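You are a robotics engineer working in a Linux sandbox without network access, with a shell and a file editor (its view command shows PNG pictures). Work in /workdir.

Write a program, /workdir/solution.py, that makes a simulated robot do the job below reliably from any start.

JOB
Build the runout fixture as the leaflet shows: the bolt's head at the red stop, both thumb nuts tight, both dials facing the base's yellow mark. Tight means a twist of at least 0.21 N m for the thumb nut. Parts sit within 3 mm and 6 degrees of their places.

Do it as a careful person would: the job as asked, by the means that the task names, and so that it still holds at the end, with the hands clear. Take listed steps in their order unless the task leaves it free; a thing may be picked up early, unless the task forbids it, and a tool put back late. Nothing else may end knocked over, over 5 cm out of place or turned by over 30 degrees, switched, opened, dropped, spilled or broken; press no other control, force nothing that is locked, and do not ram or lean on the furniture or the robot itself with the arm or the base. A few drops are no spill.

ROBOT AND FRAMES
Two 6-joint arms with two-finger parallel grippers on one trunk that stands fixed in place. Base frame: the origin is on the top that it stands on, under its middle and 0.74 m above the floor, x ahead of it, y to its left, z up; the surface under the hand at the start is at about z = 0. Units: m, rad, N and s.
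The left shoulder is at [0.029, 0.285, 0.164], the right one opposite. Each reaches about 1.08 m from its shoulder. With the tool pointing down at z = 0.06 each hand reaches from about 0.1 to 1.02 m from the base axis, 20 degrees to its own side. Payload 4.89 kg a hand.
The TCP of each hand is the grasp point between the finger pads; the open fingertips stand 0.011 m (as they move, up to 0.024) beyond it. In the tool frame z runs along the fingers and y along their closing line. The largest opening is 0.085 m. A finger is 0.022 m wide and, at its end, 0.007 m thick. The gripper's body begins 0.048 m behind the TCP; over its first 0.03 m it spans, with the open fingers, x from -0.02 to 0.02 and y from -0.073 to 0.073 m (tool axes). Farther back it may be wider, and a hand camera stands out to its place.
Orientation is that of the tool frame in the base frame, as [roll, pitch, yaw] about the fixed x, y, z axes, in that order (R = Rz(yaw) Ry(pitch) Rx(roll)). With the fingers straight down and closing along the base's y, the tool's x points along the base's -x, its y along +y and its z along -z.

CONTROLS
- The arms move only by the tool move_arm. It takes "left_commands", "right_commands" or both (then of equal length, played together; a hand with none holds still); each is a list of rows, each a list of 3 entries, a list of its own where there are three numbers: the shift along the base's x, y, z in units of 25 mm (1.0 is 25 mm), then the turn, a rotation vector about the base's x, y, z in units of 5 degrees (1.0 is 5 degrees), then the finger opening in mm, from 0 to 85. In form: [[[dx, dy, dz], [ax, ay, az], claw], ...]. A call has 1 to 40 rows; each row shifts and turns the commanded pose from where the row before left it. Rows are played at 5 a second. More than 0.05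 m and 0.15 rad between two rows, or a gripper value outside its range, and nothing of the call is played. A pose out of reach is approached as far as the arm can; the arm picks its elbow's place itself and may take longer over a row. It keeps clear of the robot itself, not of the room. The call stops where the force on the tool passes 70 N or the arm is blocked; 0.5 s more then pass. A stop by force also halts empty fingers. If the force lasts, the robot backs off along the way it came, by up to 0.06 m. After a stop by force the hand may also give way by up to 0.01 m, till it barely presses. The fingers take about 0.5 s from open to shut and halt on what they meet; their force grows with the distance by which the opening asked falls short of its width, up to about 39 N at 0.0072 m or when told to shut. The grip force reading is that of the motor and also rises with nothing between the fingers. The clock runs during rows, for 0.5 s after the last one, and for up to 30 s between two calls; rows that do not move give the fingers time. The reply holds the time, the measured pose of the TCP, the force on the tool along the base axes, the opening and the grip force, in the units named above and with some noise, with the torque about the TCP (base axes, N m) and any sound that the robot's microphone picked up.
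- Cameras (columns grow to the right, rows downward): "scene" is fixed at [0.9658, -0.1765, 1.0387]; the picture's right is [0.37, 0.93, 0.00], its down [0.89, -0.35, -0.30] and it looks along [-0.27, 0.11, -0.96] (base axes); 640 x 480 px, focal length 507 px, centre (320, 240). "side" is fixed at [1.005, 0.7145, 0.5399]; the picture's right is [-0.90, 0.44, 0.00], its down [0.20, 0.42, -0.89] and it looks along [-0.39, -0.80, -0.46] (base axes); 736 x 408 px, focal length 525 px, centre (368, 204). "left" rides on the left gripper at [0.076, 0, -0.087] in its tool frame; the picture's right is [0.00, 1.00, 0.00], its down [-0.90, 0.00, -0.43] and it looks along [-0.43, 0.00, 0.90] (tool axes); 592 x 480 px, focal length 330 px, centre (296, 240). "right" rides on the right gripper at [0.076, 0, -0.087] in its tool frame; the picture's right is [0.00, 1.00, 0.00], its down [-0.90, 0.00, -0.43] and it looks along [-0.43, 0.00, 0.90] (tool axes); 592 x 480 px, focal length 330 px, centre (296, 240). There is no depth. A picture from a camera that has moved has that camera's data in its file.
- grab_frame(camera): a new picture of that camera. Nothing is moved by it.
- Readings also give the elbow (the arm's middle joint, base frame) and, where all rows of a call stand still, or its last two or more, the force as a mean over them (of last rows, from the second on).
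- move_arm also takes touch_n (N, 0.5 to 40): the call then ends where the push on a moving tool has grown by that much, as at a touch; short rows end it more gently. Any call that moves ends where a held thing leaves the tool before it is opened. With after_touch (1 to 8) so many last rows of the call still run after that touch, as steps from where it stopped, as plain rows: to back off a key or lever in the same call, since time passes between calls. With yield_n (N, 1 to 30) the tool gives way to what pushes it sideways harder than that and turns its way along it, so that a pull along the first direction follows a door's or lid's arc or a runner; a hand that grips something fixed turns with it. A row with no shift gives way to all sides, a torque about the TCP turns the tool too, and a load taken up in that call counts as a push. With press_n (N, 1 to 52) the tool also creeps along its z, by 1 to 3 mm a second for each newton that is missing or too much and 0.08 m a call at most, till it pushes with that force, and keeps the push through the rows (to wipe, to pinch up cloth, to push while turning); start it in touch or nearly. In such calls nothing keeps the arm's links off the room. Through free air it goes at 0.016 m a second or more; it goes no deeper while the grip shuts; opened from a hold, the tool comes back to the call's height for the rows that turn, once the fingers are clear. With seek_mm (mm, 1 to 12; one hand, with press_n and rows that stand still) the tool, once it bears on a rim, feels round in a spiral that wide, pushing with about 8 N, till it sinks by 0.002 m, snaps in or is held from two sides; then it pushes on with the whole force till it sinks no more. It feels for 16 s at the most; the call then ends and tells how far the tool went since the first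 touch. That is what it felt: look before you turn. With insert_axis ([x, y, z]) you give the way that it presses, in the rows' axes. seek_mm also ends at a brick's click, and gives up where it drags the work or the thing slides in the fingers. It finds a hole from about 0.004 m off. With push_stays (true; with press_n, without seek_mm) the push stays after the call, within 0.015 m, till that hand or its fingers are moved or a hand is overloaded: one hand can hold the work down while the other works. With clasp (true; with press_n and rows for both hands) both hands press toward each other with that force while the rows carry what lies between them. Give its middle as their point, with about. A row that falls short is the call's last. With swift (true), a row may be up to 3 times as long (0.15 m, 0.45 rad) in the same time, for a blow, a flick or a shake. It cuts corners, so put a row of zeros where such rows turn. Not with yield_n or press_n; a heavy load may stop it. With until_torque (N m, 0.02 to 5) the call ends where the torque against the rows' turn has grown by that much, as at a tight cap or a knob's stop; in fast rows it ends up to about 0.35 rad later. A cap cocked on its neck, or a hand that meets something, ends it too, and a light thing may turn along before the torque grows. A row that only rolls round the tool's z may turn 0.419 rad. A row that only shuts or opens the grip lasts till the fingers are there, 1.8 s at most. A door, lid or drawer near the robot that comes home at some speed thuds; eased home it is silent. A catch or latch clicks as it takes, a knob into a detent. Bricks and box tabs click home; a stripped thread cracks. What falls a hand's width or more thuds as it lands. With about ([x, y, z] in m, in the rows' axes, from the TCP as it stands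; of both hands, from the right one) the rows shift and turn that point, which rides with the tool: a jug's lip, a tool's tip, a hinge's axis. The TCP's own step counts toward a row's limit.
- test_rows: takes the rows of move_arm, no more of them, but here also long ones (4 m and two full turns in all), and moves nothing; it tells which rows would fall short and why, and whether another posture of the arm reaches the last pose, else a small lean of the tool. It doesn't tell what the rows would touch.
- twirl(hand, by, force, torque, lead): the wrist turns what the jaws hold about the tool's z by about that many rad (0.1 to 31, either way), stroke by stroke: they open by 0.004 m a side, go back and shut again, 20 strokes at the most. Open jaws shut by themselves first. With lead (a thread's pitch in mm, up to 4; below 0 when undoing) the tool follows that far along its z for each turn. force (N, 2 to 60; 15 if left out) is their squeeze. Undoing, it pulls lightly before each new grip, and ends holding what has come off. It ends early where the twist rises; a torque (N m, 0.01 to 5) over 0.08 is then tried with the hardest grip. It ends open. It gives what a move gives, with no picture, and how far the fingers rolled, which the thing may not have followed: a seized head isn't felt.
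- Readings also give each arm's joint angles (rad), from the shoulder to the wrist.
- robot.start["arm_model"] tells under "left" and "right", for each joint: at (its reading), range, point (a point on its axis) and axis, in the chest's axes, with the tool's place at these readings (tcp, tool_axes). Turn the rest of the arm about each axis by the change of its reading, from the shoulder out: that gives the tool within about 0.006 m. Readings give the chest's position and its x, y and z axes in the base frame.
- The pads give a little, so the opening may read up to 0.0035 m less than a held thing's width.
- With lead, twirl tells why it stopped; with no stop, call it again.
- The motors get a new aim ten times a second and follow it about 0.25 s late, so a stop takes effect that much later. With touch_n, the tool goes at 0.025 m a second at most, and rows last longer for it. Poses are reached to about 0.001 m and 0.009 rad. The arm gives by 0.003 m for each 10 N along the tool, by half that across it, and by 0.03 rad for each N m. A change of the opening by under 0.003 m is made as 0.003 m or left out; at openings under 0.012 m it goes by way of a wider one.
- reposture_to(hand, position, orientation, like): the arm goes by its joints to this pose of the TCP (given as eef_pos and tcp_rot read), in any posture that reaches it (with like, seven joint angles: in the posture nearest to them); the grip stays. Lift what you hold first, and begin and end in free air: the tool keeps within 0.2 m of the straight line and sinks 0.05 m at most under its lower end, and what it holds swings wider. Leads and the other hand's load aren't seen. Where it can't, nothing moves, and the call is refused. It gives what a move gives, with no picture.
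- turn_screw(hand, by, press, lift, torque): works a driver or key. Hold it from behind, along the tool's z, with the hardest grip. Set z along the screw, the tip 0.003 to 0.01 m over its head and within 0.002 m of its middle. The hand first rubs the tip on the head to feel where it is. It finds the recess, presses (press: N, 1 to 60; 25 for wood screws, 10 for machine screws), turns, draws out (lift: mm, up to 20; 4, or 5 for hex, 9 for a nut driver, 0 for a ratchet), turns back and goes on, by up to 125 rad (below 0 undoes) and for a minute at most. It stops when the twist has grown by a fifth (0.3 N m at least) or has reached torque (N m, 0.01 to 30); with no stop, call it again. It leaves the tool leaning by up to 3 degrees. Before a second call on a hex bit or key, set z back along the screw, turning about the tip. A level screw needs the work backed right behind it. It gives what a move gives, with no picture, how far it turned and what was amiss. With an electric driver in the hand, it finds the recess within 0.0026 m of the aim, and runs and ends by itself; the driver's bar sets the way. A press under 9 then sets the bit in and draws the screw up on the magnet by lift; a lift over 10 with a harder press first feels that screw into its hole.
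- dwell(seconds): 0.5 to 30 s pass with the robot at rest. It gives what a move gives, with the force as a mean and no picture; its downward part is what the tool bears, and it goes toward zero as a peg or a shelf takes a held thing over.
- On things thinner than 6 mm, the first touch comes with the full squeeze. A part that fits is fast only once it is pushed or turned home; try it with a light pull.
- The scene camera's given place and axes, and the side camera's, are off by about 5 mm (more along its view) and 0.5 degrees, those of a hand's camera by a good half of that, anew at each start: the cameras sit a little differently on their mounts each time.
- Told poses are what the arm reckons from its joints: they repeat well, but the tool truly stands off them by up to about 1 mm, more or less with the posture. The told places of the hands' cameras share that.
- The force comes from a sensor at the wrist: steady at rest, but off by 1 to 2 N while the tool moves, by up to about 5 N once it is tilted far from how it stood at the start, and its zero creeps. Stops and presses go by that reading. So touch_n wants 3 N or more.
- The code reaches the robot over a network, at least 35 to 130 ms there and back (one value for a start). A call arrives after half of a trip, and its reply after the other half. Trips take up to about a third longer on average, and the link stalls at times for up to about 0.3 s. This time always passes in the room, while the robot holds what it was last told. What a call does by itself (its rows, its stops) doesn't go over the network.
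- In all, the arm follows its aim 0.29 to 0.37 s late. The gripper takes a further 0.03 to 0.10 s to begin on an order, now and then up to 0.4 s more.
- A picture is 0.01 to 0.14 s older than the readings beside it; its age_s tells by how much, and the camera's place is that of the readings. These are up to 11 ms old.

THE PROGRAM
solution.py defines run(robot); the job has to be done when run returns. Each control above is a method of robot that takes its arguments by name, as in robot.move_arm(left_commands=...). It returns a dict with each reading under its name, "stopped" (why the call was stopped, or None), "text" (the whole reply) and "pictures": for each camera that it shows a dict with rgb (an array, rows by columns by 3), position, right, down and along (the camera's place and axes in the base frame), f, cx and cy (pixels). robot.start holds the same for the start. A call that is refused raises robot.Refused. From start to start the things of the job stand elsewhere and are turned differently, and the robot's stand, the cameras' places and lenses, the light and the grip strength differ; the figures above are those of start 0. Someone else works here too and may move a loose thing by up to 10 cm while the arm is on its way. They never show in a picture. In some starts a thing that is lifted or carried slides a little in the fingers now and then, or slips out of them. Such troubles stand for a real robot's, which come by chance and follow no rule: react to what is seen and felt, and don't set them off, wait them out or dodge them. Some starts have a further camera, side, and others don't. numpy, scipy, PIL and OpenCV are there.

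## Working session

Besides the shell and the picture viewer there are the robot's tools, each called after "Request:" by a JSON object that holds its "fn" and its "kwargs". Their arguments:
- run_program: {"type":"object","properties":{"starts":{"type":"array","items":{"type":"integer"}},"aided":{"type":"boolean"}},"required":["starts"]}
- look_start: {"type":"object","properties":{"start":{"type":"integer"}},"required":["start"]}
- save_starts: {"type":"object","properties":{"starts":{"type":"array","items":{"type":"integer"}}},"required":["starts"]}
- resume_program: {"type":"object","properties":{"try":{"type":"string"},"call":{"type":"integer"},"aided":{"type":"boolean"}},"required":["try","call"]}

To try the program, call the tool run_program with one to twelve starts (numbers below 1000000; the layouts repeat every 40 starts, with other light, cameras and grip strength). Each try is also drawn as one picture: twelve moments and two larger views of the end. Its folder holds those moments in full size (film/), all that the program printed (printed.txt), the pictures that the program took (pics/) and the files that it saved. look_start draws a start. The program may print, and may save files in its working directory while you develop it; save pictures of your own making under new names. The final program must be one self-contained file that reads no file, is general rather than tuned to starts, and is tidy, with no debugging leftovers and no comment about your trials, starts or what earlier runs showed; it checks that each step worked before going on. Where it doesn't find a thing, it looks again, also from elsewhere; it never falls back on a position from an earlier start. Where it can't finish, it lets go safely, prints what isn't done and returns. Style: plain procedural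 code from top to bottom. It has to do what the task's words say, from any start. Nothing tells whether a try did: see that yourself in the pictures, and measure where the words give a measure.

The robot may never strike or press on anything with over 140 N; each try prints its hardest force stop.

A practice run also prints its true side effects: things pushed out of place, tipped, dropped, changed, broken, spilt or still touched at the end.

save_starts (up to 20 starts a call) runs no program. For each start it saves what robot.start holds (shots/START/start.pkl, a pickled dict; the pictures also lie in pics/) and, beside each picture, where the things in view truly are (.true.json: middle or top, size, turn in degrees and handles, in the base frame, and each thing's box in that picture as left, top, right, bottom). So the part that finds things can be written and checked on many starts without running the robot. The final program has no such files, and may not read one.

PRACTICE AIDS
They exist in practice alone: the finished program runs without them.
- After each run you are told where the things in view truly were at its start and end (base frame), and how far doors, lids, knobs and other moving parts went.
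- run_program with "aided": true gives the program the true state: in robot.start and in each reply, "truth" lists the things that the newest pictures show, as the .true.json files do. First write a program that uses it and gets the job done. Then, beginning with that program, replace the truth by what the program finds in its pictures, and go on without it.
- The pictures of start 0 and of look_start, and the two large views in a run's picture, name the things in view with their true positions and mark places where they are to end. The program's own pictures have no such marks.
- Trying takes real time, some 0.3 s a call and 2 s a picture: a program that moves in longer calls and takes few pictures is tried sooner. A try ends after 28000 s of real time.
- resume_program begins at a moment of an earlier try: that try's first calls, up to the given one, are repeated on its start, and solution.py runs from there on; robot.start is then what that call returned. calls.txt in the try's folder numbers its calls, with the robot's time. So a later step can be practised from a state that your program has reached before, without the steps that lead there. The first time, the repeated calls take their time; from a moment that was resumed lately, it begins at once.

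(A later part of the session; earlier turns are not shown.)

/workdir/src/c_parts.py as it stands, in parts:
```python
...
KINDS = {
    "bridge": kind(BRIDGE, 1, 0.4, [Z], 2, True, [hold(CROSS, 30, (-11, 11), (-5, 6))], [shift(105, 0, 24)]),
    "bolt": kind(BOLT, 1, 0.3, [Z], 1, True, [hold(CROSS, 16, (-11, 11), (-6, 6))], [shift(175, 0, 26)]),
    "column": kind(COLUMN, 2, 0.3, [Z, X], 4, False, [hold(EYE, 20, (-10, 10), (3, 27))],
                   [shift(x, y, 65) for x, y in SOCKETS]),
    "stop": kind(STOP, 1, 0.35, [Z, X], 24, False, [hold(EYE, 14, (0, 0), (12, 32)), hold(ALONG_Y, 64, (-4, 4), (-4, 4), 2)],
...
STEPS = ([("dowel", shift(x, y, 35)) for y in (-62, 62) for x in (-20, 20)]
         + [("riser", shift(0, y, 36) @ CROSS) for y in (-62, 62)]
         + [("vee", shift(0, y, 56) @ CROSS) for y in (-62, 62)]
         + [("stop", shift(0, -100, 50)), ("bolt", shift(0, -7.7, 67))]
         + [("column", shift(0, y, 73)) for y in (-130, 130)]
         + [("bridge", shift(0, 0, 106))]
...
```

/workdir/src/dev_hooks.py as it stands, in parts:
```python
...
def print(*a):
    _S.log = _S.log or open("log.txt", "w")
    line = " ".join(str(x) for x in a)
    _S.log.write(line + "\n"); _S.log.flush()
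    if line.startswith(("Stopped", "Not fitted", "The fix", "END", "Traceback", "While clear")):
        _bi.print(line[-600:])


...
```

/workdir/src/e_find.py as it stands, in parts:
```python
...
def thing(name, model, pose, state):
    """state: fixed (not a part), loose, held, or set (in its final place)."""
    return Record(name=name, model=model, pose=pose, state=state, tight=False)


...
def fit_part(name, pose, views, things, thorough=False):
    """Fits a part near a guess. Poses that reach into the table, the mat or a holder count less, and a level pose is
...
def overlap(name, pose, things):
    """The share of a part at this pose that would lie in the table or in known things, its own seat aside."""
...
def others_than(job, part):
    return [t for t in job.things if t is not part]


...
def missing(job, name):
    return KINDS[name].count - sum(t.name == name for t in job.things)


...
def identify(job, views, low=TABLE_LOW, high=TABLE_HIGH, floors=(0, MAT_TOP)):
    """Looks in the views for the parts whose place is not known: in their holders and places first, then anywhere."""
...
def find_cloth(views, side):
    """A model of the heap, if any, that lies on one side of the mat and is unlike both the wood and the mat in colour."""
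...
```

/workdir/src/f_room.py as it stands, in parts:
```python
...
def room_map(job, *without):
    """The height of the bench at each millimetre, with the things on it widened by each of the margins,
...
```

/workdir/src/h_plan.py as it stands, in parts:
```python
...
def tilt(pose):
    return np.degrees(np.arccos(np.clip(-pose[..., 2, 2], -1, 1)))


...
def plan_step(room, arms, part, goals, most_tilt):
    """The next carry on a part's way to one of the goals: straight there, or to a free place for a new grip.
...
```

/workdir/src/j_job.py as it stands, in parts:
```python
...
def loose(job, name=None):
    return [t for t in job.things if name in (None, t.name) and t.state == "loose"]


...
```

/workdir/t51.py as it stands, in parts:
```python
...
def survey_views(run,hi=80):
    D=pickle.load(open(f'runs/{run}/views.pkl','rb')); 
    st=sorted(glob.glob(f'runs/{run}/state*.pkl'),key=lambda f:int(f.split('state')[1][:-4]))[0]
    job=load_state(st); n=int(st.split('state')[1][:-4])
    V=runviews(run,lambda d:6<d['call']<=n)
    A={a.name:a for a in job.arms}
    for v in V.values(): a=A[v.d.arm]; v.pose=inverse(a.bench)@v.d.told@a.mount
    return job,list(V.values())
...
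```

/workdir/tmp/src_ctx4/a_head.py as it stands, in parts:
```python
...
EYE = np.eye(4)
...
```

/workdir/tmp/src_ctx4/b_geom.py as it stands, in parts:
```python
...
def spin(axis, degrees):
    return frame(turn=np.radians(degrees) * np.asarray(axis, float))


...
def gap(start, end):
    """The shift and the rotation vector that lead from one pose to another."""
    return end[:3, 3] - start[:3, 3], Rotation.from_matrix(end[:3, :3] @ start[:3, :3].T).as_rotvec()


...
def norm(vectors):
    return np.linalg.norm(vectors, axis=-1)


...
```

```bash
cd /workdir && cat src/j_job.py src/dev_hooks.py; cat build.py
```

```text
# ---------------------------------------------------------------- the job

MOST_ROUNDS = 100
FLOORS = (0, MAT_TOP, 20, BASE_TOP)


def loose(job, name=None):
    return [t for t in job.things if name in (None, t.name) and t.state == "loose"]


def steps_left(job):
    return [(name, goal) for name, goal in STEPS if not any(t.state == "set" and t.pose is goal for t in job.things)]


def tick_off(job):
    """Counts a step as done once its part has been seen in place and, if it is a nut, felt to be tight."""
    for name, goal in steps_left(job):
        for part in [t for t in loose(job, name) if is_at(t, goal) and (t.tight or name != "nut")][:1]:
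            part.pose, part.state = goal, "set"
            job.sweeps = 0


def arm_for(job, point):
    return job.arms[int(point[1] > 0)] if abs(point[1]) > 0.1 else min(job.arms, key=lambda arm: arm.parked)


def look_around(job, point, yaw):
    """Looks for the lost parts within a hand's breadth of a point, on the table and on the fixture."""
    arm = arm_for(job, point)
    spot = np.r_[np.clip(point[:2], TABLE_LOW + 0.1, TABLE_HIGH - 0.1), 0]
    views = close_views(job, arm, spot, yaw * arm.side, 270) + close_views(job, arm, spot, (yaw - 90) * arm.side, 270)
    for other in near(loose(job), spot, 0.1):
        if len(views_of(views, other.pose[:3, 3])) > 3 and refit(job, other, views) < -0.08:
            job.things = others_than(job, other)
    identify(job, views, spot[:2] - 0.16, spot[:2] + 0.16, FLOORS)
    identify(job, views, np.array([-0.06, -0.17]), np.array([0.06, 0.17]), (42, 56, 70, 112))
    identify_perched(job, views)


def look_everywhere(job, aside):
    views = [view for arm in job.arms for view in sweep(job, arm, aside)]
    identify(job, views, floors=FLOORS)
    identify_perched(job, views)


def look_for_lost(job):
    """Makes the next search for a lost part: about the point where it was, or all over the table."""
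    point, variation = job.searches[0]
    try:
        if point is None:
            look_everywhere(job, variation)
        else:
            look_around(job, point, variation)
    finally:
        job.searches = job.searches[1:] if missing(job, job.doubted[-1].name) else []


def inspect(job):
    """Looks again at the fitted parts that no later one covers; one that is out of place counts as loose again."""
    fitted = [t for _, goal in STEPS for t in job.things if t.pose is goal]
    for number, part in enumerate(fitted):
        goal = part.pose
        if all(norm(apply(t.pose, t.model.skin)[:, :2] - goal[:2, 3]).min() > 2 * MM for t in fitted[number + 1:]):
            arm = arm_for(job, goal[:3, 3])
            locate(job, arm, part, 45 * arm.side)
            if is_at(part, goal):
                part.pose = goal
            else:
                part.state = "loose"


def burden(job, part):
    """A loose part that lies over this one, or None."""
    own = apply(part.pose, part.model.skin[::3])
    below = cKDTree(own[:, :2])
    for other in near(loose(job), part.pose[:3, 3], part.model.radius, part):
        points = apply(other.pose, other.model.skin[::3])
        over = below.query(points[:, :2])[0] < 1.5 * MM
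        under = cKDTree(points[:, :2]).query(own[:, :2])[0] < 1.5 * MM
        if over.sum() > 5 and points[over, 2].mean() > own[under, 2].mean() + 2 * MM:
            return other
    return None


def on_base(part):
    return (abs(apply(part.pose, part.model.skin)[:, :2]) < np.array([40, 150]) * MM).all(1).any()


def next_part(job, name, goal):
    """The part to move next and its goals. Dials are stood on their posts first, where they can be gripped from above;
    what lies on the base or on a wanted part is taken out of the way."""
    lying = [dial for dial in loose(job, "dial") if dial.pose[2, 2] < 0.9 and name in ("dowel", "dial")]
    strays = [t for t in loose(job) if t.name != name and on_base(t)]
    part = min(lying or strays or loose(job, name),
               key=lambda t: norm(gap(t.pose, goal)[0]) - t.pose[2, 2] ** 2 + 5 * bool(burden(job, t)) - 2 * on_base(t))
    if burden(job, part):
        return burden(job, part), [], 0
    if lying:
        posts = [home for home in KINDS["dial"].homes if overlap("dial", home, others_than(job, part)) < 0.04]
        return part, [post @ turn for post in posts for turn in (EYE, spin(Z, 180))], 60
    return part, [] if strays else [goal @ turn for turn in KINDS[name].turns], 0


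def move_part(job, part, goals, most_tilt):
    """Carries the part or, where the fingers have no room, one of its neighbours."""
    if carry(job, part, goals, most_tilt):
        return
    neighbours = sorted(near(loose(job), part.pose[:3, 3], part.model.radius + 0.05, part),
                        key=lambda t: norm(gap(t.pose, part.pose)[0]) + (t.name == "dial" and t.pose[2, 2] > 0.9))
    for group in [[t] for t in neighbours] + [neighbours]:
        if plan_step(room_map(job, part, *group), job.arms, part, goals, most_tilt) and any(carry(job, t, []) for t in group):
            return
    drag(job, part)


def hampered(job, part):
    """Whether the leaflet stands so far to one side that the upper arm might brush it in reaching for the part."""
    arm = job.arms[int((job.arms[0].bench @ job.leaflet.pose)[1, 3] > 0)]
    angles = solve(arm, moved(DOWN, [*part.pose[:2, 3], 0.06]))
    return (abs((arm.bench @ job.leaflet.pose)[1, 3]) > 0.025 and angles is not None and angles[0] * arm.axes[0, 2] * arm.side > 0
            and arm_clearance(arm, room_map(job, *others_than(job, job.leaflet)), angles) < 25 * MM)


def slide_leaflet(job, by):
    """Pushes the leaflet's stand along the mat's edge with the open fingers, once no part lies in its way."""
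    leaflet, way = job.leaflet, np.sign(by)
    for part in loose(job):
        points = apply(inverse(leaflet.pose), apply(part.pose, part.model.skin))
        if ((points[:, 0] < 12 * MM) & (abs(points[:, 1] - by / 2) < 0.26 + abs(by) / 2)).any():
            return move_part(job, part, [], 0)
    arm = job.arms[int(way < 0)]
    beside = leaflet.pose @ LEAN @ shift(-4, -way * 239, 166) @ spin(Y, -90) @ spin(Z, -way * 90)
    before = beside @ shift(0, 0, -60)
    travel(job, arm, before, 85)
    if not move(job, arm, [beside], stride=5, touch_n=6):
        move(job, arm, [moved(beside, (by + way * 15 * MM) * Y)], stride=5, touch_n=12)
        leaflet.pose = moved(leaflet.pose, (arm.pose[1, 3] - beside[1, 3] - way * 15 * MM) * Y)
    move(job, arm, [arm.pose @ shift(15, 0, 0), arm.pose @ shift(15, 0, -60)], stride=10)
    locate_leaflet(job, arm)


def restore_leaflet(job):
    for _ in range(5):
        away = 0 if job.leaflet_home is None else gap(job.leaflet.pose, job.leaflet_home)[0][1]
        if abs(away) < 15 * MM:
            return
        slide_leaflet(job, away)
    raise Stuck("the leaflet is not back in its place")


def advance(job, name, goal):
    """Does the next thing that helps this step on."""
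    part, goals, most_tilt = next_part(job, name, goal)
    if hampered(job, part):
        slide_leaflet(job, -(job.arms[0].bench @ job.leaflet.pose)[1, 3])
    else:
        move_part(job, part, goals, most_tilt)


def set_down(job, arm):
    """Lays what the hand holds on a free part of the mat, if the grip allows in a way in which it lies still."""
    room, part = room_map(job), arm.load
    part.pose = aimed(arm) @ inverse(arm.grip)
    still = [place @ turn for place in free_places(room, part) for turn in KINDS[part.name].alike]
    as_held = [resting(part.model, moved(part.pose, spot - part.pose[:3, 3]), MAT_TOP) for spot in free_spots(room, part)]
    for places, lift in (still, 0), (as_held, 10):
        poses = [shift(0, 0, lift) @ place @ arm.grip for place in places]
        for pose in sorted((pose for pose in poses if tilt(pose) < 62), key=lambda pose: norm(np.r_[gap(arm.pose, pose)])):
            ease, opening = hand_ease(room, pose, round(arm.width))
            if ease < 1 and arm_ease(room, pose, arm)[0] < 1.5:
                travel(job, arm, moved(clear_above(room, pose, carried_points(arm), Z), 30 * MM * Z))
                move(job, arm, [moved(pose, -15 * MM * Z)], stride=4, touch_n=4)
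                let_go(job, arm, opening)
                return locate(job, arm, part, heading(arm.pose))
    raise Stuck(f"there is no room to lay the {part.name} down")


def recover(job):
    """After a mishap: raises the hand at work and sets down what it holds."""
    for arm in job.arms:
        if not arm.parked and arm.pose[2, 3] < 0.22:
            higher = moved(aimed(arm), min(0.07, 0.22 - arm.pose[2, 3]) * Z)
            move(job, arm, [clear_above(room_map(job), higher, carried_points(arm), Z)], stride=10)
        if arm.load:
            set_down(job, arm)


def work(job):
    """Does one round of work. Tells whether the fixture is finished."""
    tick_off(job)
    left = steps_left(job)
    if len(STEPS) - len(left) >= LAST_STEP: return True  # dev
    if job.leaflet_home is None:
        survey(job)
    elif job.searches:
        lost_at = job.doubted[-1].pose[:3, 3]
        job.disturbed |= job.doubted[-1].state == "held" and (abs(lost_at[:2]) < (0.12, 0.23)).all()
        look_for_lost(job)
    elif job.disturbed or not left:
        job.disturbed = False
        inspect(job)
        return not steps_left(job)
    elif loose(job, left[0][0]):
        advance(job, *left[0])
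    elif job.sweeps < 4:
        job.sweeps += 1
        look_everywhere(job, (0.06, 0.03, -0.03, 0)[job.sweeps - 1])
    else:
        raise Stuck(f"a {left[0][0]} cannot be found")
    checkpoint(job)  # dev
    return False


def build(job):
    """Works through the steps in the leaflet's order, trying again where something goes wrong."""
    shaken = False
    for _ in range(MOST_ROUNDS):
        try:
            if shaken:
                recover(job)
                shaken = False
            if work(job):
                return
        except (Trouble, job.robot.Refused) as trouble:
            print(f"Trying again: {trouble}.")
            setback(job)  # dev
            shaken = True
    raise Stuck("too much went wrong")


def stand_clear(job):
    """Lays down what a hand still holds, puts the leaflet back and draws both arms up."""
    for duty in recover, restore_leaflet, park_both:
        for attempt in range(3):
            try:
                if attempt:
                    recover(job)
                duty(job)
                break
            except (Trouble, Stuck, job.robot.Refused) as trouble:
                print(f"While clearing up: {trouble}.")


def run(robot):
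    job = Record(robot=robot, arms=[make_arm(robot.start, "right", -1), make_arm(robot.start, "left", 1)],
                 things=[], leaflet=None, leaflet_home=None,
                 doubted=[], shunned=[], searches=[], sweeps=0, disturbed=False)
    try:
        build(job)
    except Stuck as trouble:
        print(f"Stopped: {trouble}.")
    stand_clear(job)
    finished(job)  # dev
    left = [name for name, _ in steps_left(job)]
    print("Not fitted: " + ", ".join(left) + "." if left else "The fixture is built.")


# ---- development hooks
import pickle as _pickle, base64 as _b64, time as _time, traceback as _tb, builtins as _bi, resource as _res, os as _os
np.set_printoptions(suppress=True, linewidth=220, precision=1)
_S = Record(calls=0, views=[], time=0, truth=None, setbacks=0, log=None, last=None)


def print(*a):
    _S.log = _S.log or open("log.txt", "w")
    line = " ".join(str(x) for x in a)
    _S.log.write(line + "\n"); _S.log.flush()
    if line.startswith(("Stopped", "Not fitted", "The fix", "END", "Traceback", "While clear")):
        _bi.print(line[-600:])


class _Counted:
    def __init__(self, robot):
        self.robot, self.start, self.Refused = robot, robot.start, robot.Refused

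    def __getattr__(self, name):
        def call(**k):
            _S.calls += 1
            r = getattr(self.robot, name)(**k)
            _S.time = r.get("time", _S.time)
            _S.truth = r.get("truth", _S.truth)
            _S.last = r
            return r
        return call


def trace(job, arm, reply, rows, options):
    short = norm(gap(arm.aim, arm.told)[0]) > 4 * MM
    if options or reply["stopped"] or VERBOSE or short:
        extra = reply["text"] if VERBOSE > 1 or "seek_mm" in options or short and not options else ""
        extra = " ".join(l for l in extra.split("\n") if not l.startswith(("left_", "right_", "chest", "time")))
        print(f"  #{_S.calls} t{_S.time:.0f} {arm.name[0]} n{len(rows)} {options} at{arm.pose[:3, 3] * 1000} err{gap(arm.aim, arm.told)[0] * 1000} F{arm.force} T{arm.torque * 100} g{arm.squeeze} w{arm.width:.1f} {reply['stopped'] or ''} {extra}")


def note(what, name, pose, was, score):
    by, turn = gap(was, pose)
    print(f"  #{_S.calls} t{_S.time:.0f} {what} {name} at{pose[:3, 3] * 1000} d{by * 1000} r{np.degrees(turn)} s{score:.2f}" + (f" up{pose[2, :3]}" if what.startswith("found") else ""))


def _things(job):
    return [(t.name, t.pose, t.state) for t in job.things if t.name not in ("holder", "cloth")]


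def keep_view(job, arm, view):
    _S.views.append(dict(call=_S.calls, arm=arm.name, told=view.told, f=view.f, centre=view.centre, width=arm.width, grip=arm.grip if arm.load else None,
                         load=arm.load and arm.load.name, bench=arm.bench, mount=arm.mount, things=_things(job), truth=_S.truth))


def checkpoint(job):
    tick_off(job)
    state = dict(calls=_S.calls, things=_things(job), cloths=[t.model.skin.astype(np.float16) for t in job.things if t.name == "cloth"], searches=job.searches,
                 doubted=[(t.name, t.pose, t.state) for t in job.doubted], shunned=job.shunned, home=job.leaflet_home, arms=[{k: v for k, v in vars(a).items() if k != "load"} for a in job.arms])
    _pickle.dump(state, open(f"state{_S.calls}.pkl", "wb"))
    _pickle.dump(_S.views, open("views.pkl", "wb"))
    print(f"CHECKPOINT call {_S.calls} done {len(STEPS) - len(steps_left(job))} t{_S.time:.0f} cpu{_time.process_time():.0f} missing {[n for n in KINDS if missing(job, n)]}")


def restore(job):
    if not STATE:
        return None
    state = _pickle.loads(_b64.b64decode(STATE))
    _S.calls = state["calls"]
    job.searches, job.shunned = state.get("searches", []), state.get("shunned", [])
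    job.doubted = [thing(n, KINDS[n].model, p, s) for n, p, s in state.get("doubted", [])]
    job.things = [thing("holder", m, p, "fixed") for m, p in HOLDERS] + [thing(n, LEAFLET if n == "leaflet" else KINDS[n].model, p, s) for n, p, s in state["things"]]
    job.things += [thing("cloth", Record(solids=[], edges=np.zeros((0, 13)), skin=np.float64(s), radius=0), EYE, "fixed") for s in state.get("cloths", [])]
    job.arms = [Record(load=None, **a) for a in state["arms"]]
    job.leaflet = [t for t in job.things if t.name == "leaflet"][0]
    job.leaflet_home = state.get("home", job.leaflet.pose)
    for t in job.things:
        if t.state == "set":
            t.tight = True
            t.pose = min((g for n, g in STEPS if n == t.name), key=lambda g: norm(gap(g, t.pose)[0]))
    return True


_make_arm, _run, _build, _tighten = make_arm, run, build, tighten


def make_arm(start, name, side):
    return None if STATE else _make_arm(start, name, side)


def build(job):
    if QUICK:
        for name, goal in STEPS:
            if name == "nut":
                goal[2, 3] += 7.5 * MM
    restore(job)
    _build(job)


def tighten(job, arm, target):
    if not QUICK:
        return _tighten(job, arm, target)
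    twirl(job, arm, 5)
    arm.load.tight = True


def setback(job):
    _S.setbacks += 1
    print(f"   (at #{_S.calls} t{_S.time:.0f})")
    if _S.setbacks > MOST_SETBACKS:
        raise Stuck("dev: too many setbacks")


def truths(r, job):
    T = r.get("truth")
    if not T:
        return []
    T = T["things"] if isinstance(T, dict) else T
    back = inverse(job.arms[0].bench)
    yaw = np.degrees(gap(EYE, job.arms[0].bench)[1][2])
    return [(t["name"], apply(back, np.array(t["centre"])) * 1000, t.get("tilt"), round((t.get("yaw") or 0) - yaw)) for t in T if "centre" in t]


def finished(job):
    if "truth" in job.robot.start:
        for t in truths(job.robot.grab_frame(camera="scene"), job):
            print("TRUE", *t)


def run(robot):
    try:
        _run(_Counted(robot))
    except Exception:
        print(_tb.format_exc())
    _pickle.dump(_S.views, open("views.pkl", "wb"))
    print(f"END call {_S.calls} t{_S.time:.0f} cpu{_time.process_time():.0f} setbacks {_S.setbacks} mem {_res.getrusage(0).ru_maxrss // 1000} cores {_os.cpu_count()}")
"""build.py [final] [state=runs/X/stateN.pkl] [last=N] [verbose=N] [extra=file]"""
import sys,glob,base64,re
a=dict((x.split('=')+[1])[:2] for x in sys.argv[1:])
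s=''.join(open(f).read() for f in sorted(glob.glob('/workdir/src/[a-z]_*.py')))
if 'final' in a:
    s=''.join(l for l in s.splitlines(True) if not l.rstrip().endswith('# dev'))
else:
    st=base64.b64encode(open(a['state'],'rb').read()) if 'state' in a else None
    s+=open('/workdir/src/dev_hooks.py').read()+f"\nVERBOSE={a.get('verbose',0)}\nMOST_SETBACKS={a.get('setbacks',4)}\nQUICK={a.get('quick',0)}\nLAST_STEP={a.get('last',99)}\nSTATE={st!r}\n"
    if 'extra' in a: s+=open(a['extra']).read()
compile(s,'solution.py','exec'); open('/workdir/solution.py','w').write(s); print(s.count('\n'),'lines')
```

```bash
cd /workdir && grep -v '^  #[0-9]* t[0-9]* [lr] n' runs/027_start16/log.txt | head -70 | cut -c1-200; ls runs/027_start16
```

```text
  #104 t185 located dial at[-30.1 458.7  10.6] d[1.1 0.5 0. ] r[-0.  -0.  -1.4] s0.44
drag dial left 0.0 [ 20.1 -34.8   0. ] 0.0
  #110 t199 located dial at[-29.7 458.3  10.6] d[ 0.3 -0.4  0. ] r[-0.   0.  -0.3] s0.44
  #120 t215 located dial at[-10.  423.7  10.6] d[-0.4  0.2  0. ] r[ 0.   0.  -0.5] s0.43
CHECKPOINT call 120 done 0 t215 cpu25 missing []
  #126 t224 located dial at[-10.1 423.2  10.6] d[-0.  -0.5  0. ] r[-0.   0.   0.8] s0.47
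plan dial left True 3.5 30.0 60.0 54 68 70 [-6.  0. 14.]
  #128 t230 glance dial at[-10.5 423.4  10.6] d[-0.5  0.2  0. ] r[-0.  -0.  -0.1] s0.46
  #134 t243 slide dial at[-8.   0.  17.9] d[-1.5  0.   2.2] r[ 1.7 -1.5 -2.8] s0.39
  #136 t246 slide dial at[-8.   0.  17.9] d[0. 0. 0.] r[0. 0. 0.] s0.39
  #137 t249 lowered dial at[-14.6 334.6 117.8] d[ 0.5  0.2 34.3] r[-0.3  0.1 -0.2] s0.00
  #139 t252 lowered dial at[-12.1 334.2 100. ] d[-0.5 -0.2 16.5] r[0.2 0.1 0.3] s0.00
  #140 t255 pressed dial at[-12.1 334.8  90.8] d[3.  0.4 7.3] r[ 0.1  0.2 -0.3] s0.00
  #141 t257 pressed dial at[-12.2 334.6  84.6] d[2.9 0.2 1.1] r[ 0.1  0.2 -0.3] s0.00
  #150 t269 located dial at[-13.2 225.4  81. ] d[1.2 0.2 0. ] r[-0.   0.1  0.4] s0.46
  #150 t269 located dial at[-12.8 315.4  81. ] d[-0.7  0.2 -1.2] r[-0.1 -0.2  0.6] s0.43
CHECKPOINT call 150 done 0 t269 cpu35 missing []
  #157 t285 located dowel at[  65.2 -133.1   27. ] d[0.2 0.  0. ] r[-0.   0.  24.4] s0.56
plan dowel right True 0.4 0.0 0.0 12 28 28 [ 0.  0. 21.]
  #159 t288 glance dowel at[  65.5 -133.    27. ] d[0.4 0.1 0. ] r[ 0.  -0.  -3.2] s0.50
  #165 t296 slide dowel at[-0.1  0.  21. ] d[0. 0. 0.] r[0. 0. 0.] s0.49
  #166 t299 lowered dowel at[-19.6 -61.8  60.3] d[0.5 0.2 4.3] r[0.1 0.1 0. ] s0.00
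  #167 t301 pressed dowel at[-19.7 -61.6  56. ] d[0.4 0.4 0. ] r[-0.   0.2  0. ] s0.00
  #173 t310 pushed dowel at[-20.9 -62.3  76.4] d[-0.9 -0.3  0.2] r[-0. -0.  0.] s20.00
  #174 t312 pushed dowel at[-21.1 -62.3  76.4] d[-1.1 -0.3  0.2] r[-0.  -0.2  0. ] s28.00
  #176 t313 glance dowel at[-19.5 -61.9  35.2] d[0.5 0.1 0. ] r[ 0.   0.  -1.1] s0.48
CHECKPOINT call 176 done 1 t313 cpu38 missing []
TRUE dowel pin [ -43.1 -300.7   27.5] 0 42
TRUE dowel pin [  63.9 -381.7   17.5] 0 7
TRUE dowel pin [-20.2 -61.7  35.5] 0 -81
TRUE dowel pin [   9.8 -226.7   27.5] 0 89
TRUE riser block [ 187.8 -136.7   16.5] 0 -84
TRUE vee block [ 131.9 -383.7   20.5] 10 139
TRUE riser block [  59.9 -261.7   16.5] 0 90
TRUE vee block [  10.9 -373.7   21.5] 12 -159
TRUE end stop [ -35.1 -261.7   42.5] 0 90
TRUE long test bolt [174.8   0.3  26.5] 90 180
TRUE gauge bridge [104.8   0.3  24.5] 0 90
TRUE square column [169.8 197.3  65.5] 0 90
TRUE thick washer [169.7 265.3  20.5] 0 90
TRUE square column [ 99.8 197.3  65.5] 0 90
TRUE thick washer [ 99.7 265.3  20.5] 0 90
TRUE dial gauge [-15.3 315.3  65.5] 0 0
Not fitted: dowel, dowel, dowel, riser, riser, vee, vee, stop, bolt, column, column, bridge, washer, washer, nut, nut, dial, dial.
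END call 180 t320 cpu38 setbacks 0 mem 255 cores 2
calls.txt
film
film.png
log.txt
pics
printed.txt
solution.py
state120.pkl
state150.pkl
state176.pkl
views.pkl
```

View /workdir/runs/027_start16/film.png

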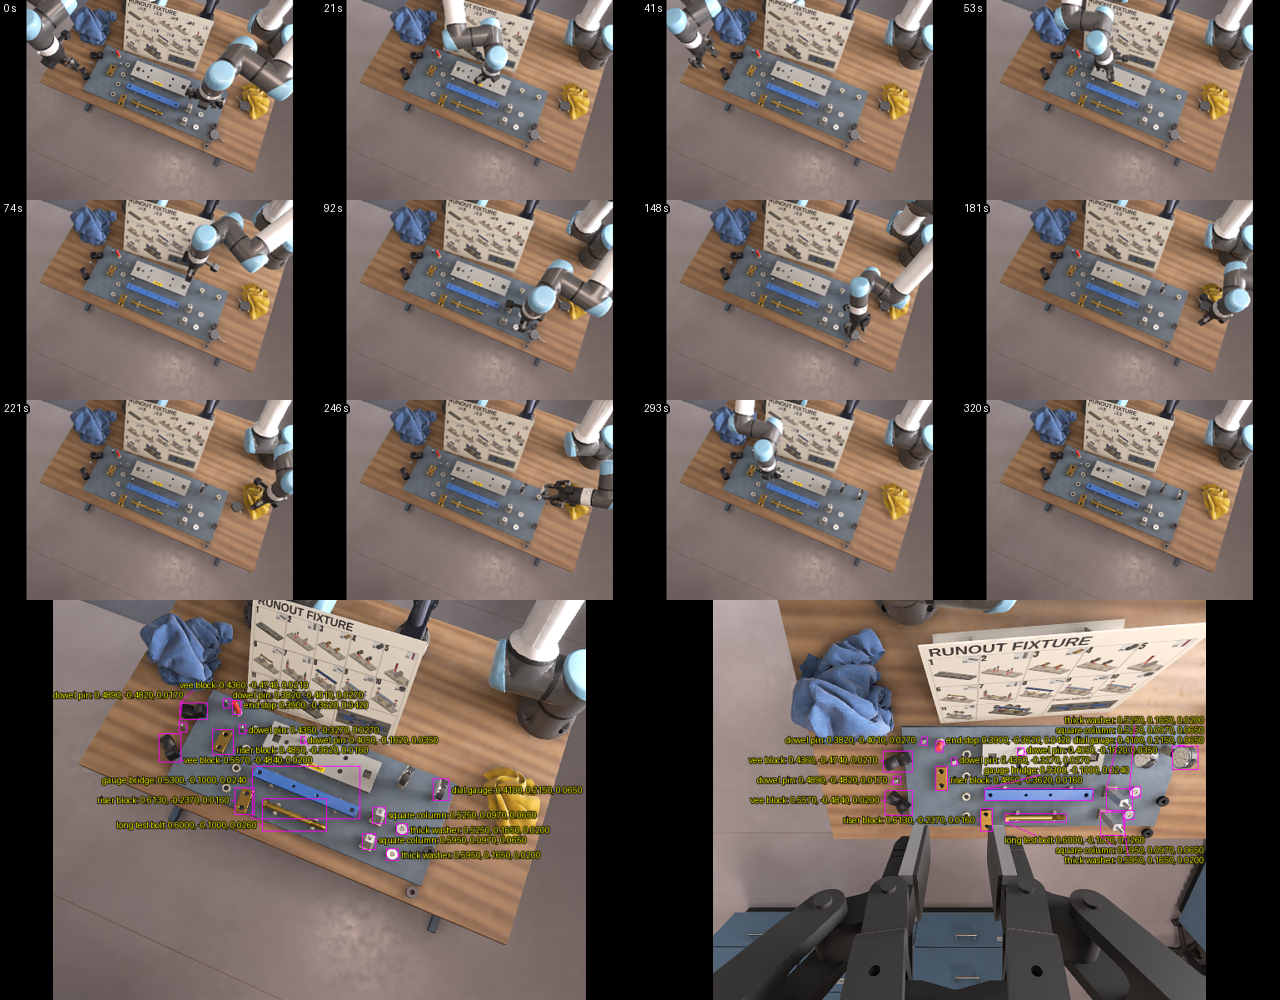

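```bash
cd /workdir && cat t52.py t51.py t30.py dev.py; cat show.sh
```

```text
from t51 import *
for run in sys.argv[1:]:
    job,V=survey_views(run); old=loose(job)
    job.things=[t for t in job.things if t.state=='fixed']; t=time.time()
    identify(job,V)
    print(run,round(time.time()-t),'missing',[k for k in KINDS if missing(job,k)])
    for p in loose(job):
        d=min([norm(gap(o.pose,p.pose)[0]) for o in old if o.name==p.name]+[1])
        if d>.0015: print('  new',p.name,p.pose[:3,3]*1000,p.pose[2,:3],round(d*1000,1),fit_part(p.name,p.pose,V,others_than(job,p))[1])
    for name,goal in STEPS[:1]:
        for p in loose(job,'dial'):
            posts = [home for home in KINDS["dial"].homes if not overlaps("dial", home, others_than(job, p))]
            pl=plan_step(room_map(job,p),job.arms,p,[post @ turn for post in posts for turn in (EYE, spin(Z, 180))],60)
            print('  plan',pl and (pl.arm.name,pl.final,round(pl.cost,1),pl.width,tilt(pl.start@pl.grip).round(),tilt(pl.goal@pl.grip).round()))
from dev import *
import dev
def survey_views(run,hi=80):
    D=pickle.load(open(f'runs/{run}/views.pkl','rb')); 
    st=sorted(glob.glob(f'runs/{run}/state*.pkl'),key=lambda f:int(f.split('state')[1][:-4]))[0]
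    job=load_state(st); n=int(st.split('state')[1][:-4])
    V=runviews(run,lambda d:6<d['call']<=n)
    A={a.name:a for a in job.arms}
    for v in V.values(): a=A[v.d.arm]; v.pose=inverse(a.bench)@v.d.told@a.mount
    return job,list(V.values())
def resharp(v,k):
    im=np.float32(v.rgb); im=im+k*(im-cv2.GaussianBlur(im,(0,0),1.2))
    w=make_view(dict(rgb=im,f=v.f,cx=v.centre[0]+.5,cy=v.centre[1]+.5),v.pose); v.slopes=w.slopes
if __name__=='__main__':
  for run in ['023_start10','023_start5']:
    job,V=survey_views(run)
    V=[v for v in V if v.d.arm=='left']
    T=[t for t in loose(job) if t.pose[1,3]>0.1]
    if run.endswith('10'): T.append(thing('column',COLUMN,shift(100,197,65),'loose'))
    rng=np.random.default_rng(0)
    fake=[(n,resting(KINDS[n].model,shift(rng.uniform(-100,240),rng.uniform(150,420),0)@spin(Z,rng.uniform(0,360))@frame(turn=turn_between(KINDS[n].rests[-1],Z)),10)) for n in ['dial','nut','dowel','column']*25]
    fake=[(n,p) for n,p in fake if not overlaps(n,p,job.things+T)]
    for k in (0,.5,1,1.5,2.5):
        for v in V: resharp(v,k)
        s=[(t.name,round(fit_part(t.name,t.pose,V,others_than(job,t))[1],2)) for t in T]
        f=np.array([fit_part(n,p,V,job.things+T)[1] for n,p in fake[:30]])
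        print(run,k,' '.join(f'{n} {x}' for n,x in s),'| false mean %.3f max %.3f'%(f.mean(),f.max()),flush=True)
from dev import *
L=pickle.load(open('tmp/locs.pkl','rb'))
names=sys.argv[1].split(',')
for i,o in enumerate(L):
    if o['name'] not in names and names!=['all']: continue
    vs=list(runviews(o['run'],set(o['calls'])).values())
    T=things_of(vs[0]); part=min([t for t in T if t.name==o['name']],key=lambda t:norm(t.pose[:3,3]-o['at']))
    T=[t for t in T if t is not part]; p0,s0=fit_part(o['name'],part.pose,vs,T); t=time.time(); pose,s=fit_part(o['name'],part.pose,vs,T,True)
    c=KINDS[o['name']].model.corners; mid=lambda p:apply(p,(c.min(0)+c.max(0))/2)
    tr=o['truth']; tl=lambda p:round(np.degrees(np.arccos(np.clip(p[2,2],-1,1))))
    bad=tr and (norm(mid(pose)-tr[0])>1.6*MM or min(abs(tl(pose)-tr[1]),abs(180-tl(pose)-tr[1]))>3)
    if abs(s-s0)>.015 or norm(mid(pose)-mid(p0))>.8*MM or bad or s<KINDS[o['name']].sure+.08:
        print(i,o['run'][4:],o['calls'][-1],o['name'],len(views_of(vs,pose[:3,3])),pose[:3,3]*1000,'s%.2f -> %.2f'%(s0,s),'low %.1f'%(apply(pose,c)[:,2].min()*1000),tr and ((mid(p0)-tr[0])*1000,(mid(pose)-tr[0])*1000,tl(p0),tl(pose),tr[1]),'%.1fs'%(time.time()-t),flush=True)
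import glob,pickle,time,tools,sys
exec(''.join(open(f).read() for f in sorted(glob.glob('/workdir/src/[a-j]_*.py'))))
MOUNT0=np.eye(4); MOUNT0[:3,:3]=Rotation.from_matrix(np.array([[0,1,0],[-.9025,0,-.4305],[-.4305,0,.9025]]).T).as_matrix(); MOUNT0[:3,3]=[.0763,0,-.0874]
BL=[np.array([[-1,.15],[1,.15],[1,1],[-1,1]])]
def toolpose(p):
    t=tools.camT(p['pic'])@inverse(MOUNT0); t[:3,:3]=Rotation.from_matrix(t[:3,:3]).as_matrix(); t[:3,3]=p['r'][p['cam']+'_eef_pos']; return t
def dataset(n,verbose=False):
    P=pickle.load(open(f'/workdir/data/{n}.pkl','rb')); out=[]; bases={}
    for h in('right','left'):
        Q=[p for p in P if p['cam']==h]; T=[toolpose(p) for p in Q]; V=[make_view(p['pic'],t@MOUNT0,BL) for p,t in zip(Q,T)]
        low=np.array([.25,-.4]); vol=edge_volume(V[:1],low,np.array([.7,.4]),.035)
        c=search(BASE,[spin(Z,a) for a in range(-20,21,2)],vol,low,1)[0]
        c,s=fit(BASE,c,V[:1],freedom=np.eye(6)[[0,1,5]])
        idx=[i for i,p in enumerate(Q) if p['tag'] in('base',)]
        m,b,sc=calibrate([V[i] for i in idx],[T[i] for i in idx],MOUNT0,c)
        if verbose: print(n,h,np.round(c[:3,3]*1000,1),round(s,2),np.round(b[:3,3]*1000,1),np.round(np.degrees(gap(EYE,b)[1][2]),2),np.round(np.r_[gap(MOUNT0,m)]*1000,1),round(sc,2))
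        for v,t,p in zip(V,T,Q): v.pose=inverse(b)@t@m; v.tag=p['tag']; v.hand=h
        out+=V; bases[h]=b
    return out,bases
def draw(v,things,sc=2,im=None):
    if im is None: im=cv2.resize(v.rgb,None,fx=sc,fy=sc,interpolation=cv2.INTER_CUBIC)
    for m,pose in things:
        for p in project(v,visible_edges(v,m,pose)[:,:3]): cv2.circle(im,(int(round((p[0]+.5)*sc-.5)),int(round((p[1]+.5)*sc-.5))),int(sc>1),(0,255,0),-1)
    return im
def crop(v,m,pose,size=240,r=None,over=True):
    r=r or m.radius*1.3+.008; p=project(v,pose[:3,3]); R=r*v.f/norm(v.pose[:3,3]-pose[:3,3]); k=size/2/R
    im=cv2.warpAffine(v.rgb,np.array([[k,0,size/2-p[0]*k],[0,k,size/2-p[1]*k]]),(size,size),flags=cv2.INTER_CUBIC)
    if over:
        for q in (project(v,visible_edges(v,m,pose)[:,:3])-p)*k+size/2: cv2.circle(im,(int(round(q[0])),int(round(q[1]))),1,(0,255,0),-1)
    return im
SETS=[1,3,40,42,44,45,46,47,48,49,51,54]
def world(n):
    th,cl,B=pickle.load(open(f'/workdir/tmp/world{n}.pkl','rb')); r=tools.load(n%40)
    job=Record(things=[thing('holder',m,p,'fixed') for m,p in HOLDERS]+[thing(k,LEAFLET,p,'fixed') if k=='leaflet' else thing(k,KINDS[k].model,p,'loose') for k,p in th],clutter=cl,shunned=[],doubted=[],searches=[],arms=[make_arm(r,'right',-1),make_arm(r,'left',1)])
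    for a in job.arms: a.bench=B[a.name]
    return job
GOALS=[('dowel',shift(x,y,35)) for y in(-62,62) for x in(-20,20)]+[('riser',shift(0,y,36)@spin(Z,90)) for y in(-62,62)]+[('vee',shift(0,y,56)@spin(Z,90)) for y in(-62,62)]+[('stop',shift(0,-100,50)),('bolt',shift(0,-8,66.8))]+[('column',shift(0,y,73)) for y in(-130,130)]+[('bridge',shift(0,0,106))]+[('washer',shift(0,y,117.5)) for y in(-130,130)]+[('nut',shift(0,y,124)) for y in(-130,130)]+[('dial',shift(0,y,143.5)) for y in(-33,33)]
from PIL import Image
import os
def runviews(run,calls=None):
    D=pickle.load(open(f'/workdir/runs/{run}/views.pkl','rb')); out={}
    fs=sorted([f for f in glob.glob(f'/workdir/runs/{run}/pics/*.png') if f.endswith(('left.png','right.png'))],key=lambda f:int(os.path.basename(f).split('_')[0]))[-len(D):]
    for d,f in zip(D,fs):
        assert d['arm'] in f
        if calls is not None and not (calls(d) if callable(calls) else d['call'] in calls): continue
        corners=[apply(inverse(d['mount']),s.corners) for s in fingers(round(d['width'])+2,round(d['width']))]
        v=make_view(dict(rgb=np.array(Image.open(f))[...,:3].copy(),f=d['f'],cx=d['centre'][0]+.5,cy=d['centre'][1]+.5),inverse(d['bench'])@d['told']@d['mount'],[c[:,:2]/np.maximum(c[:,2:],.01) for c in corners])
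        v.open[-50:]=0; v.d=Record(**d); v.call=d['call']; out[d['call']]=v
    return out
def things_of(v): return [thing('holder',m,p,'fixed') for m,p in HOLDERS]+[thing(n,LEAFLET if n=='leaflet' else KINDS[n].model,p,s) for n,p,s in v.d.things]
def note(*a): pass
np.set_printoptions(suppress=True,linewidth=200,precision=1)
def load_state(f):
    s=pickle.load(open(f,'rb'))
    job=Record(things=[thing('holder',m,p,'fixed') for m,p in HOLDERS]+[thing(n,LEAFLET if n=='leaflet' else KINDS[n].model,p,st) for n,p,st in s['things']],arms=[Record(load=None,**a) for a in s['arms']],shunned=[],doubted=[],searches=[])
    job.things+=[thing('cloth',Record(solids=[],edges=np.zeros((0,13)),skin=np.float64(k),radius=0),EYE,'fixed') for k in s.get('cloths',[])]
    job.leaflet=[t for t in job.things if t.name=='leaflet'][0]
    return job
#!/bin/bash
d=${1:-$(ls -dt runs/* | head -1)}
grep -v "n[0-9]* {} .*w[0-9.]*  *$" $(ls $d/log.txt $d/printed.txt 2>/dev/null | head -1) | sed 's/; the commanded pose.*got//; s/stopped in row \([0-9]*\) (\w* hand)/STOP\1/g; s/; the commanded pose is now the measured one//g; s/\w* joints allow[^]]*]//; s/the force on the tool changed by as much as was asked/touch/; s/it sank and bears again, or is held from two sides/sank/g; s/the \w* tool went since the first touch/went/; s/, .insert_axis.: \[0, 0, -1\]//' | tr -s ' ' | cut -c1-${2:-220}
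```

```bash
cd /workdir && cat t68.py; cat > t69.py <<'EOF'
from t51 import *
for run in sys.argv[1:]:
    job,V=survey_views(run); old=loose(job)
    job.things=[t for t in job.things if t.state=='fixed' and t.name!='cloth']; t=time.time()
    for a in job.arms:
        own=[v for v in V if v.d.arm==a.name and abs(v.pose[2,3]-0.3)<0.03 and v.d.call>10]
        job.things.append(thing('cloth',find_cloth(own,a.side),EYE,'fixed'))
    identify(job,V)
    print(run,len(V),round(time.time()-t),'s missing',[k for k in KINDS if missing(job,k)],flush=True)
    for p in loose(job):
        d=min([norm(gap(o.pose,p.pose)[0]) for o in old if o.name==p.name]+[1])
        if d>.0015: print('  new',p.name,p.pose[:3,3]*1000,p.pose[2,:3],round(d*1000,1),fit_part(p.name,p.pose,V,others_than(job,p))[1])
    for p in loose(job):
        if abs(p.pose[1,3])<0.33 and p.pose[0,3]>-0.05: continue
        if p.name=='dial':
            posts = [home for home in KINDS["dial"].homes if overlap("dial", home, others_than(job, p))<0.04]
            goals,mt=[post @ turn for post in posts for turn in (EYE, spin(Z, 180))],60
        else:
            goals,mt=[g@turn for n,g in STEPS if n==p.name for turn in KINDS[n].turns][:len(KINDS[p.name].turns)],0
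        pl=plan_step(room_map(job,p),job.arms,p,goals,mt)
        if not pl or pl.cost>6: print('  plan',p.name,p.pose[:3,3]*1000,pl and (pl.arm.name,pl.final,round(pl.cost,1),pl.width,tilt(pl.start@pl.grip).round(),tilt(pl.goal@pl.grip).round()),flush=True)
EOF
ls -d runs/02[3-6]_*; (python t69.py $(ls runs | grep '^026') > tmp/t69a.txt 2>&1 &) ; timeout 560 python t69.py $(ls runs | grep '^025') > tmp/t69b.txt 2>&1; cat tmp/t69a.txt tmp/t69b.txt
```

```text
"""t68.py run stateN: adds cloths to an old state -> tmp/state.pkl"""
from t51 import *
run,st=sys.argv[1:3]
job,V=survey_views(run)
s=pickle.load(open(f'runs/{run}/state{st}.pkl','rb'))
s['cloths']=[find_cloth([v for v in V if v.d.arm==a.name],a.side).skin.astype(np.float16) for a in job.arms]
pickle.dump(s,open('tmp/state.pkl','wb')); print([len(c) for c in s['cloths']])
runs/023_start1
runs/023_start10
runs/023_start11
runs/023_start21
runs/023_start24
runs/023_start3
runs/023_start5
runs/023_start9
runs/024_start0
runs/025_start10
runs/025_start13
runs/025_start15
runs/025_start16
runs/025_start17
runs/025_start18
runs/025_start20
runs/025_start22
runs/025_start23
runs/025_start25
runs/025_start26
runs/025_start9
runs/026_start16
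runs/026_start27
runs/026_start28
runs/026_start29
runs/026_start30
runs/026_start31
runs/026_start32
runs/026_start33
026_start16 36 96 s missing []
  plan vee [  11.4 -374.8   20. ] ('right', False, np.float64(6.2), 30, np.float64(12.0), np.float64(23.0))
  plan vee [ 131.9 -384.3   19.4] None
  plan dial [-31.  458.2  10.6] ('left', False, np.float64(11.0), 8, np.float64(15.0), np.float64(15.0))
026_start27 37 49 s missing []
  new dial [-131.   233.4   10.6] [-1. -0. -0.] 184.2 0.4594123688217738
  plan dial [-131.   233.4   10.6] ('right', False, np.float64(6.8), 54, np.float64(30.0), np.float64(30.0))
026_start28 36 56 s missing []
025_start10 36 99 s missing []
  plan riser [-206.1 -286.9    6. ] ('right', False, np.float64(8.0), 64, np.float64(37.0), np.float64(38.0))
025_start13 36 54 s missing []
  plan nut [206.9 399.3   8. ] None
025_start15 36 62 s missing []
  plan nut [173.5 381.3   8. ] None
  plan dial [-82.9 301.9  17.2] ('left', False, np.float64(8.2), 54, np.float64(5.0), np.float64(23.0))
  plan nut [ 22.  371.4  10.2] ('left', False, np.float64(6.1), 28, np.float64(13.0), np.float64(22.0))
Traceback (most recent call last):
  File "/workdir/t69.py", line 3, in <module>
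    job,V=survey_views(run); old=loose(job)
          ~~~~~~~~~~~~^^^^^
  File "/workdir/t51.py", line 4, in survey_views
    D=pickle.load(open(f'runs/{run}/views.pkl','rb'));
                  ~~~~^^^^^^^^^^^^^^^^^^^^^^^^^^^^^^
FileNotFoundError: [Errno 2] No such file or directory: 'runs/025_start16/views.pkl'
```

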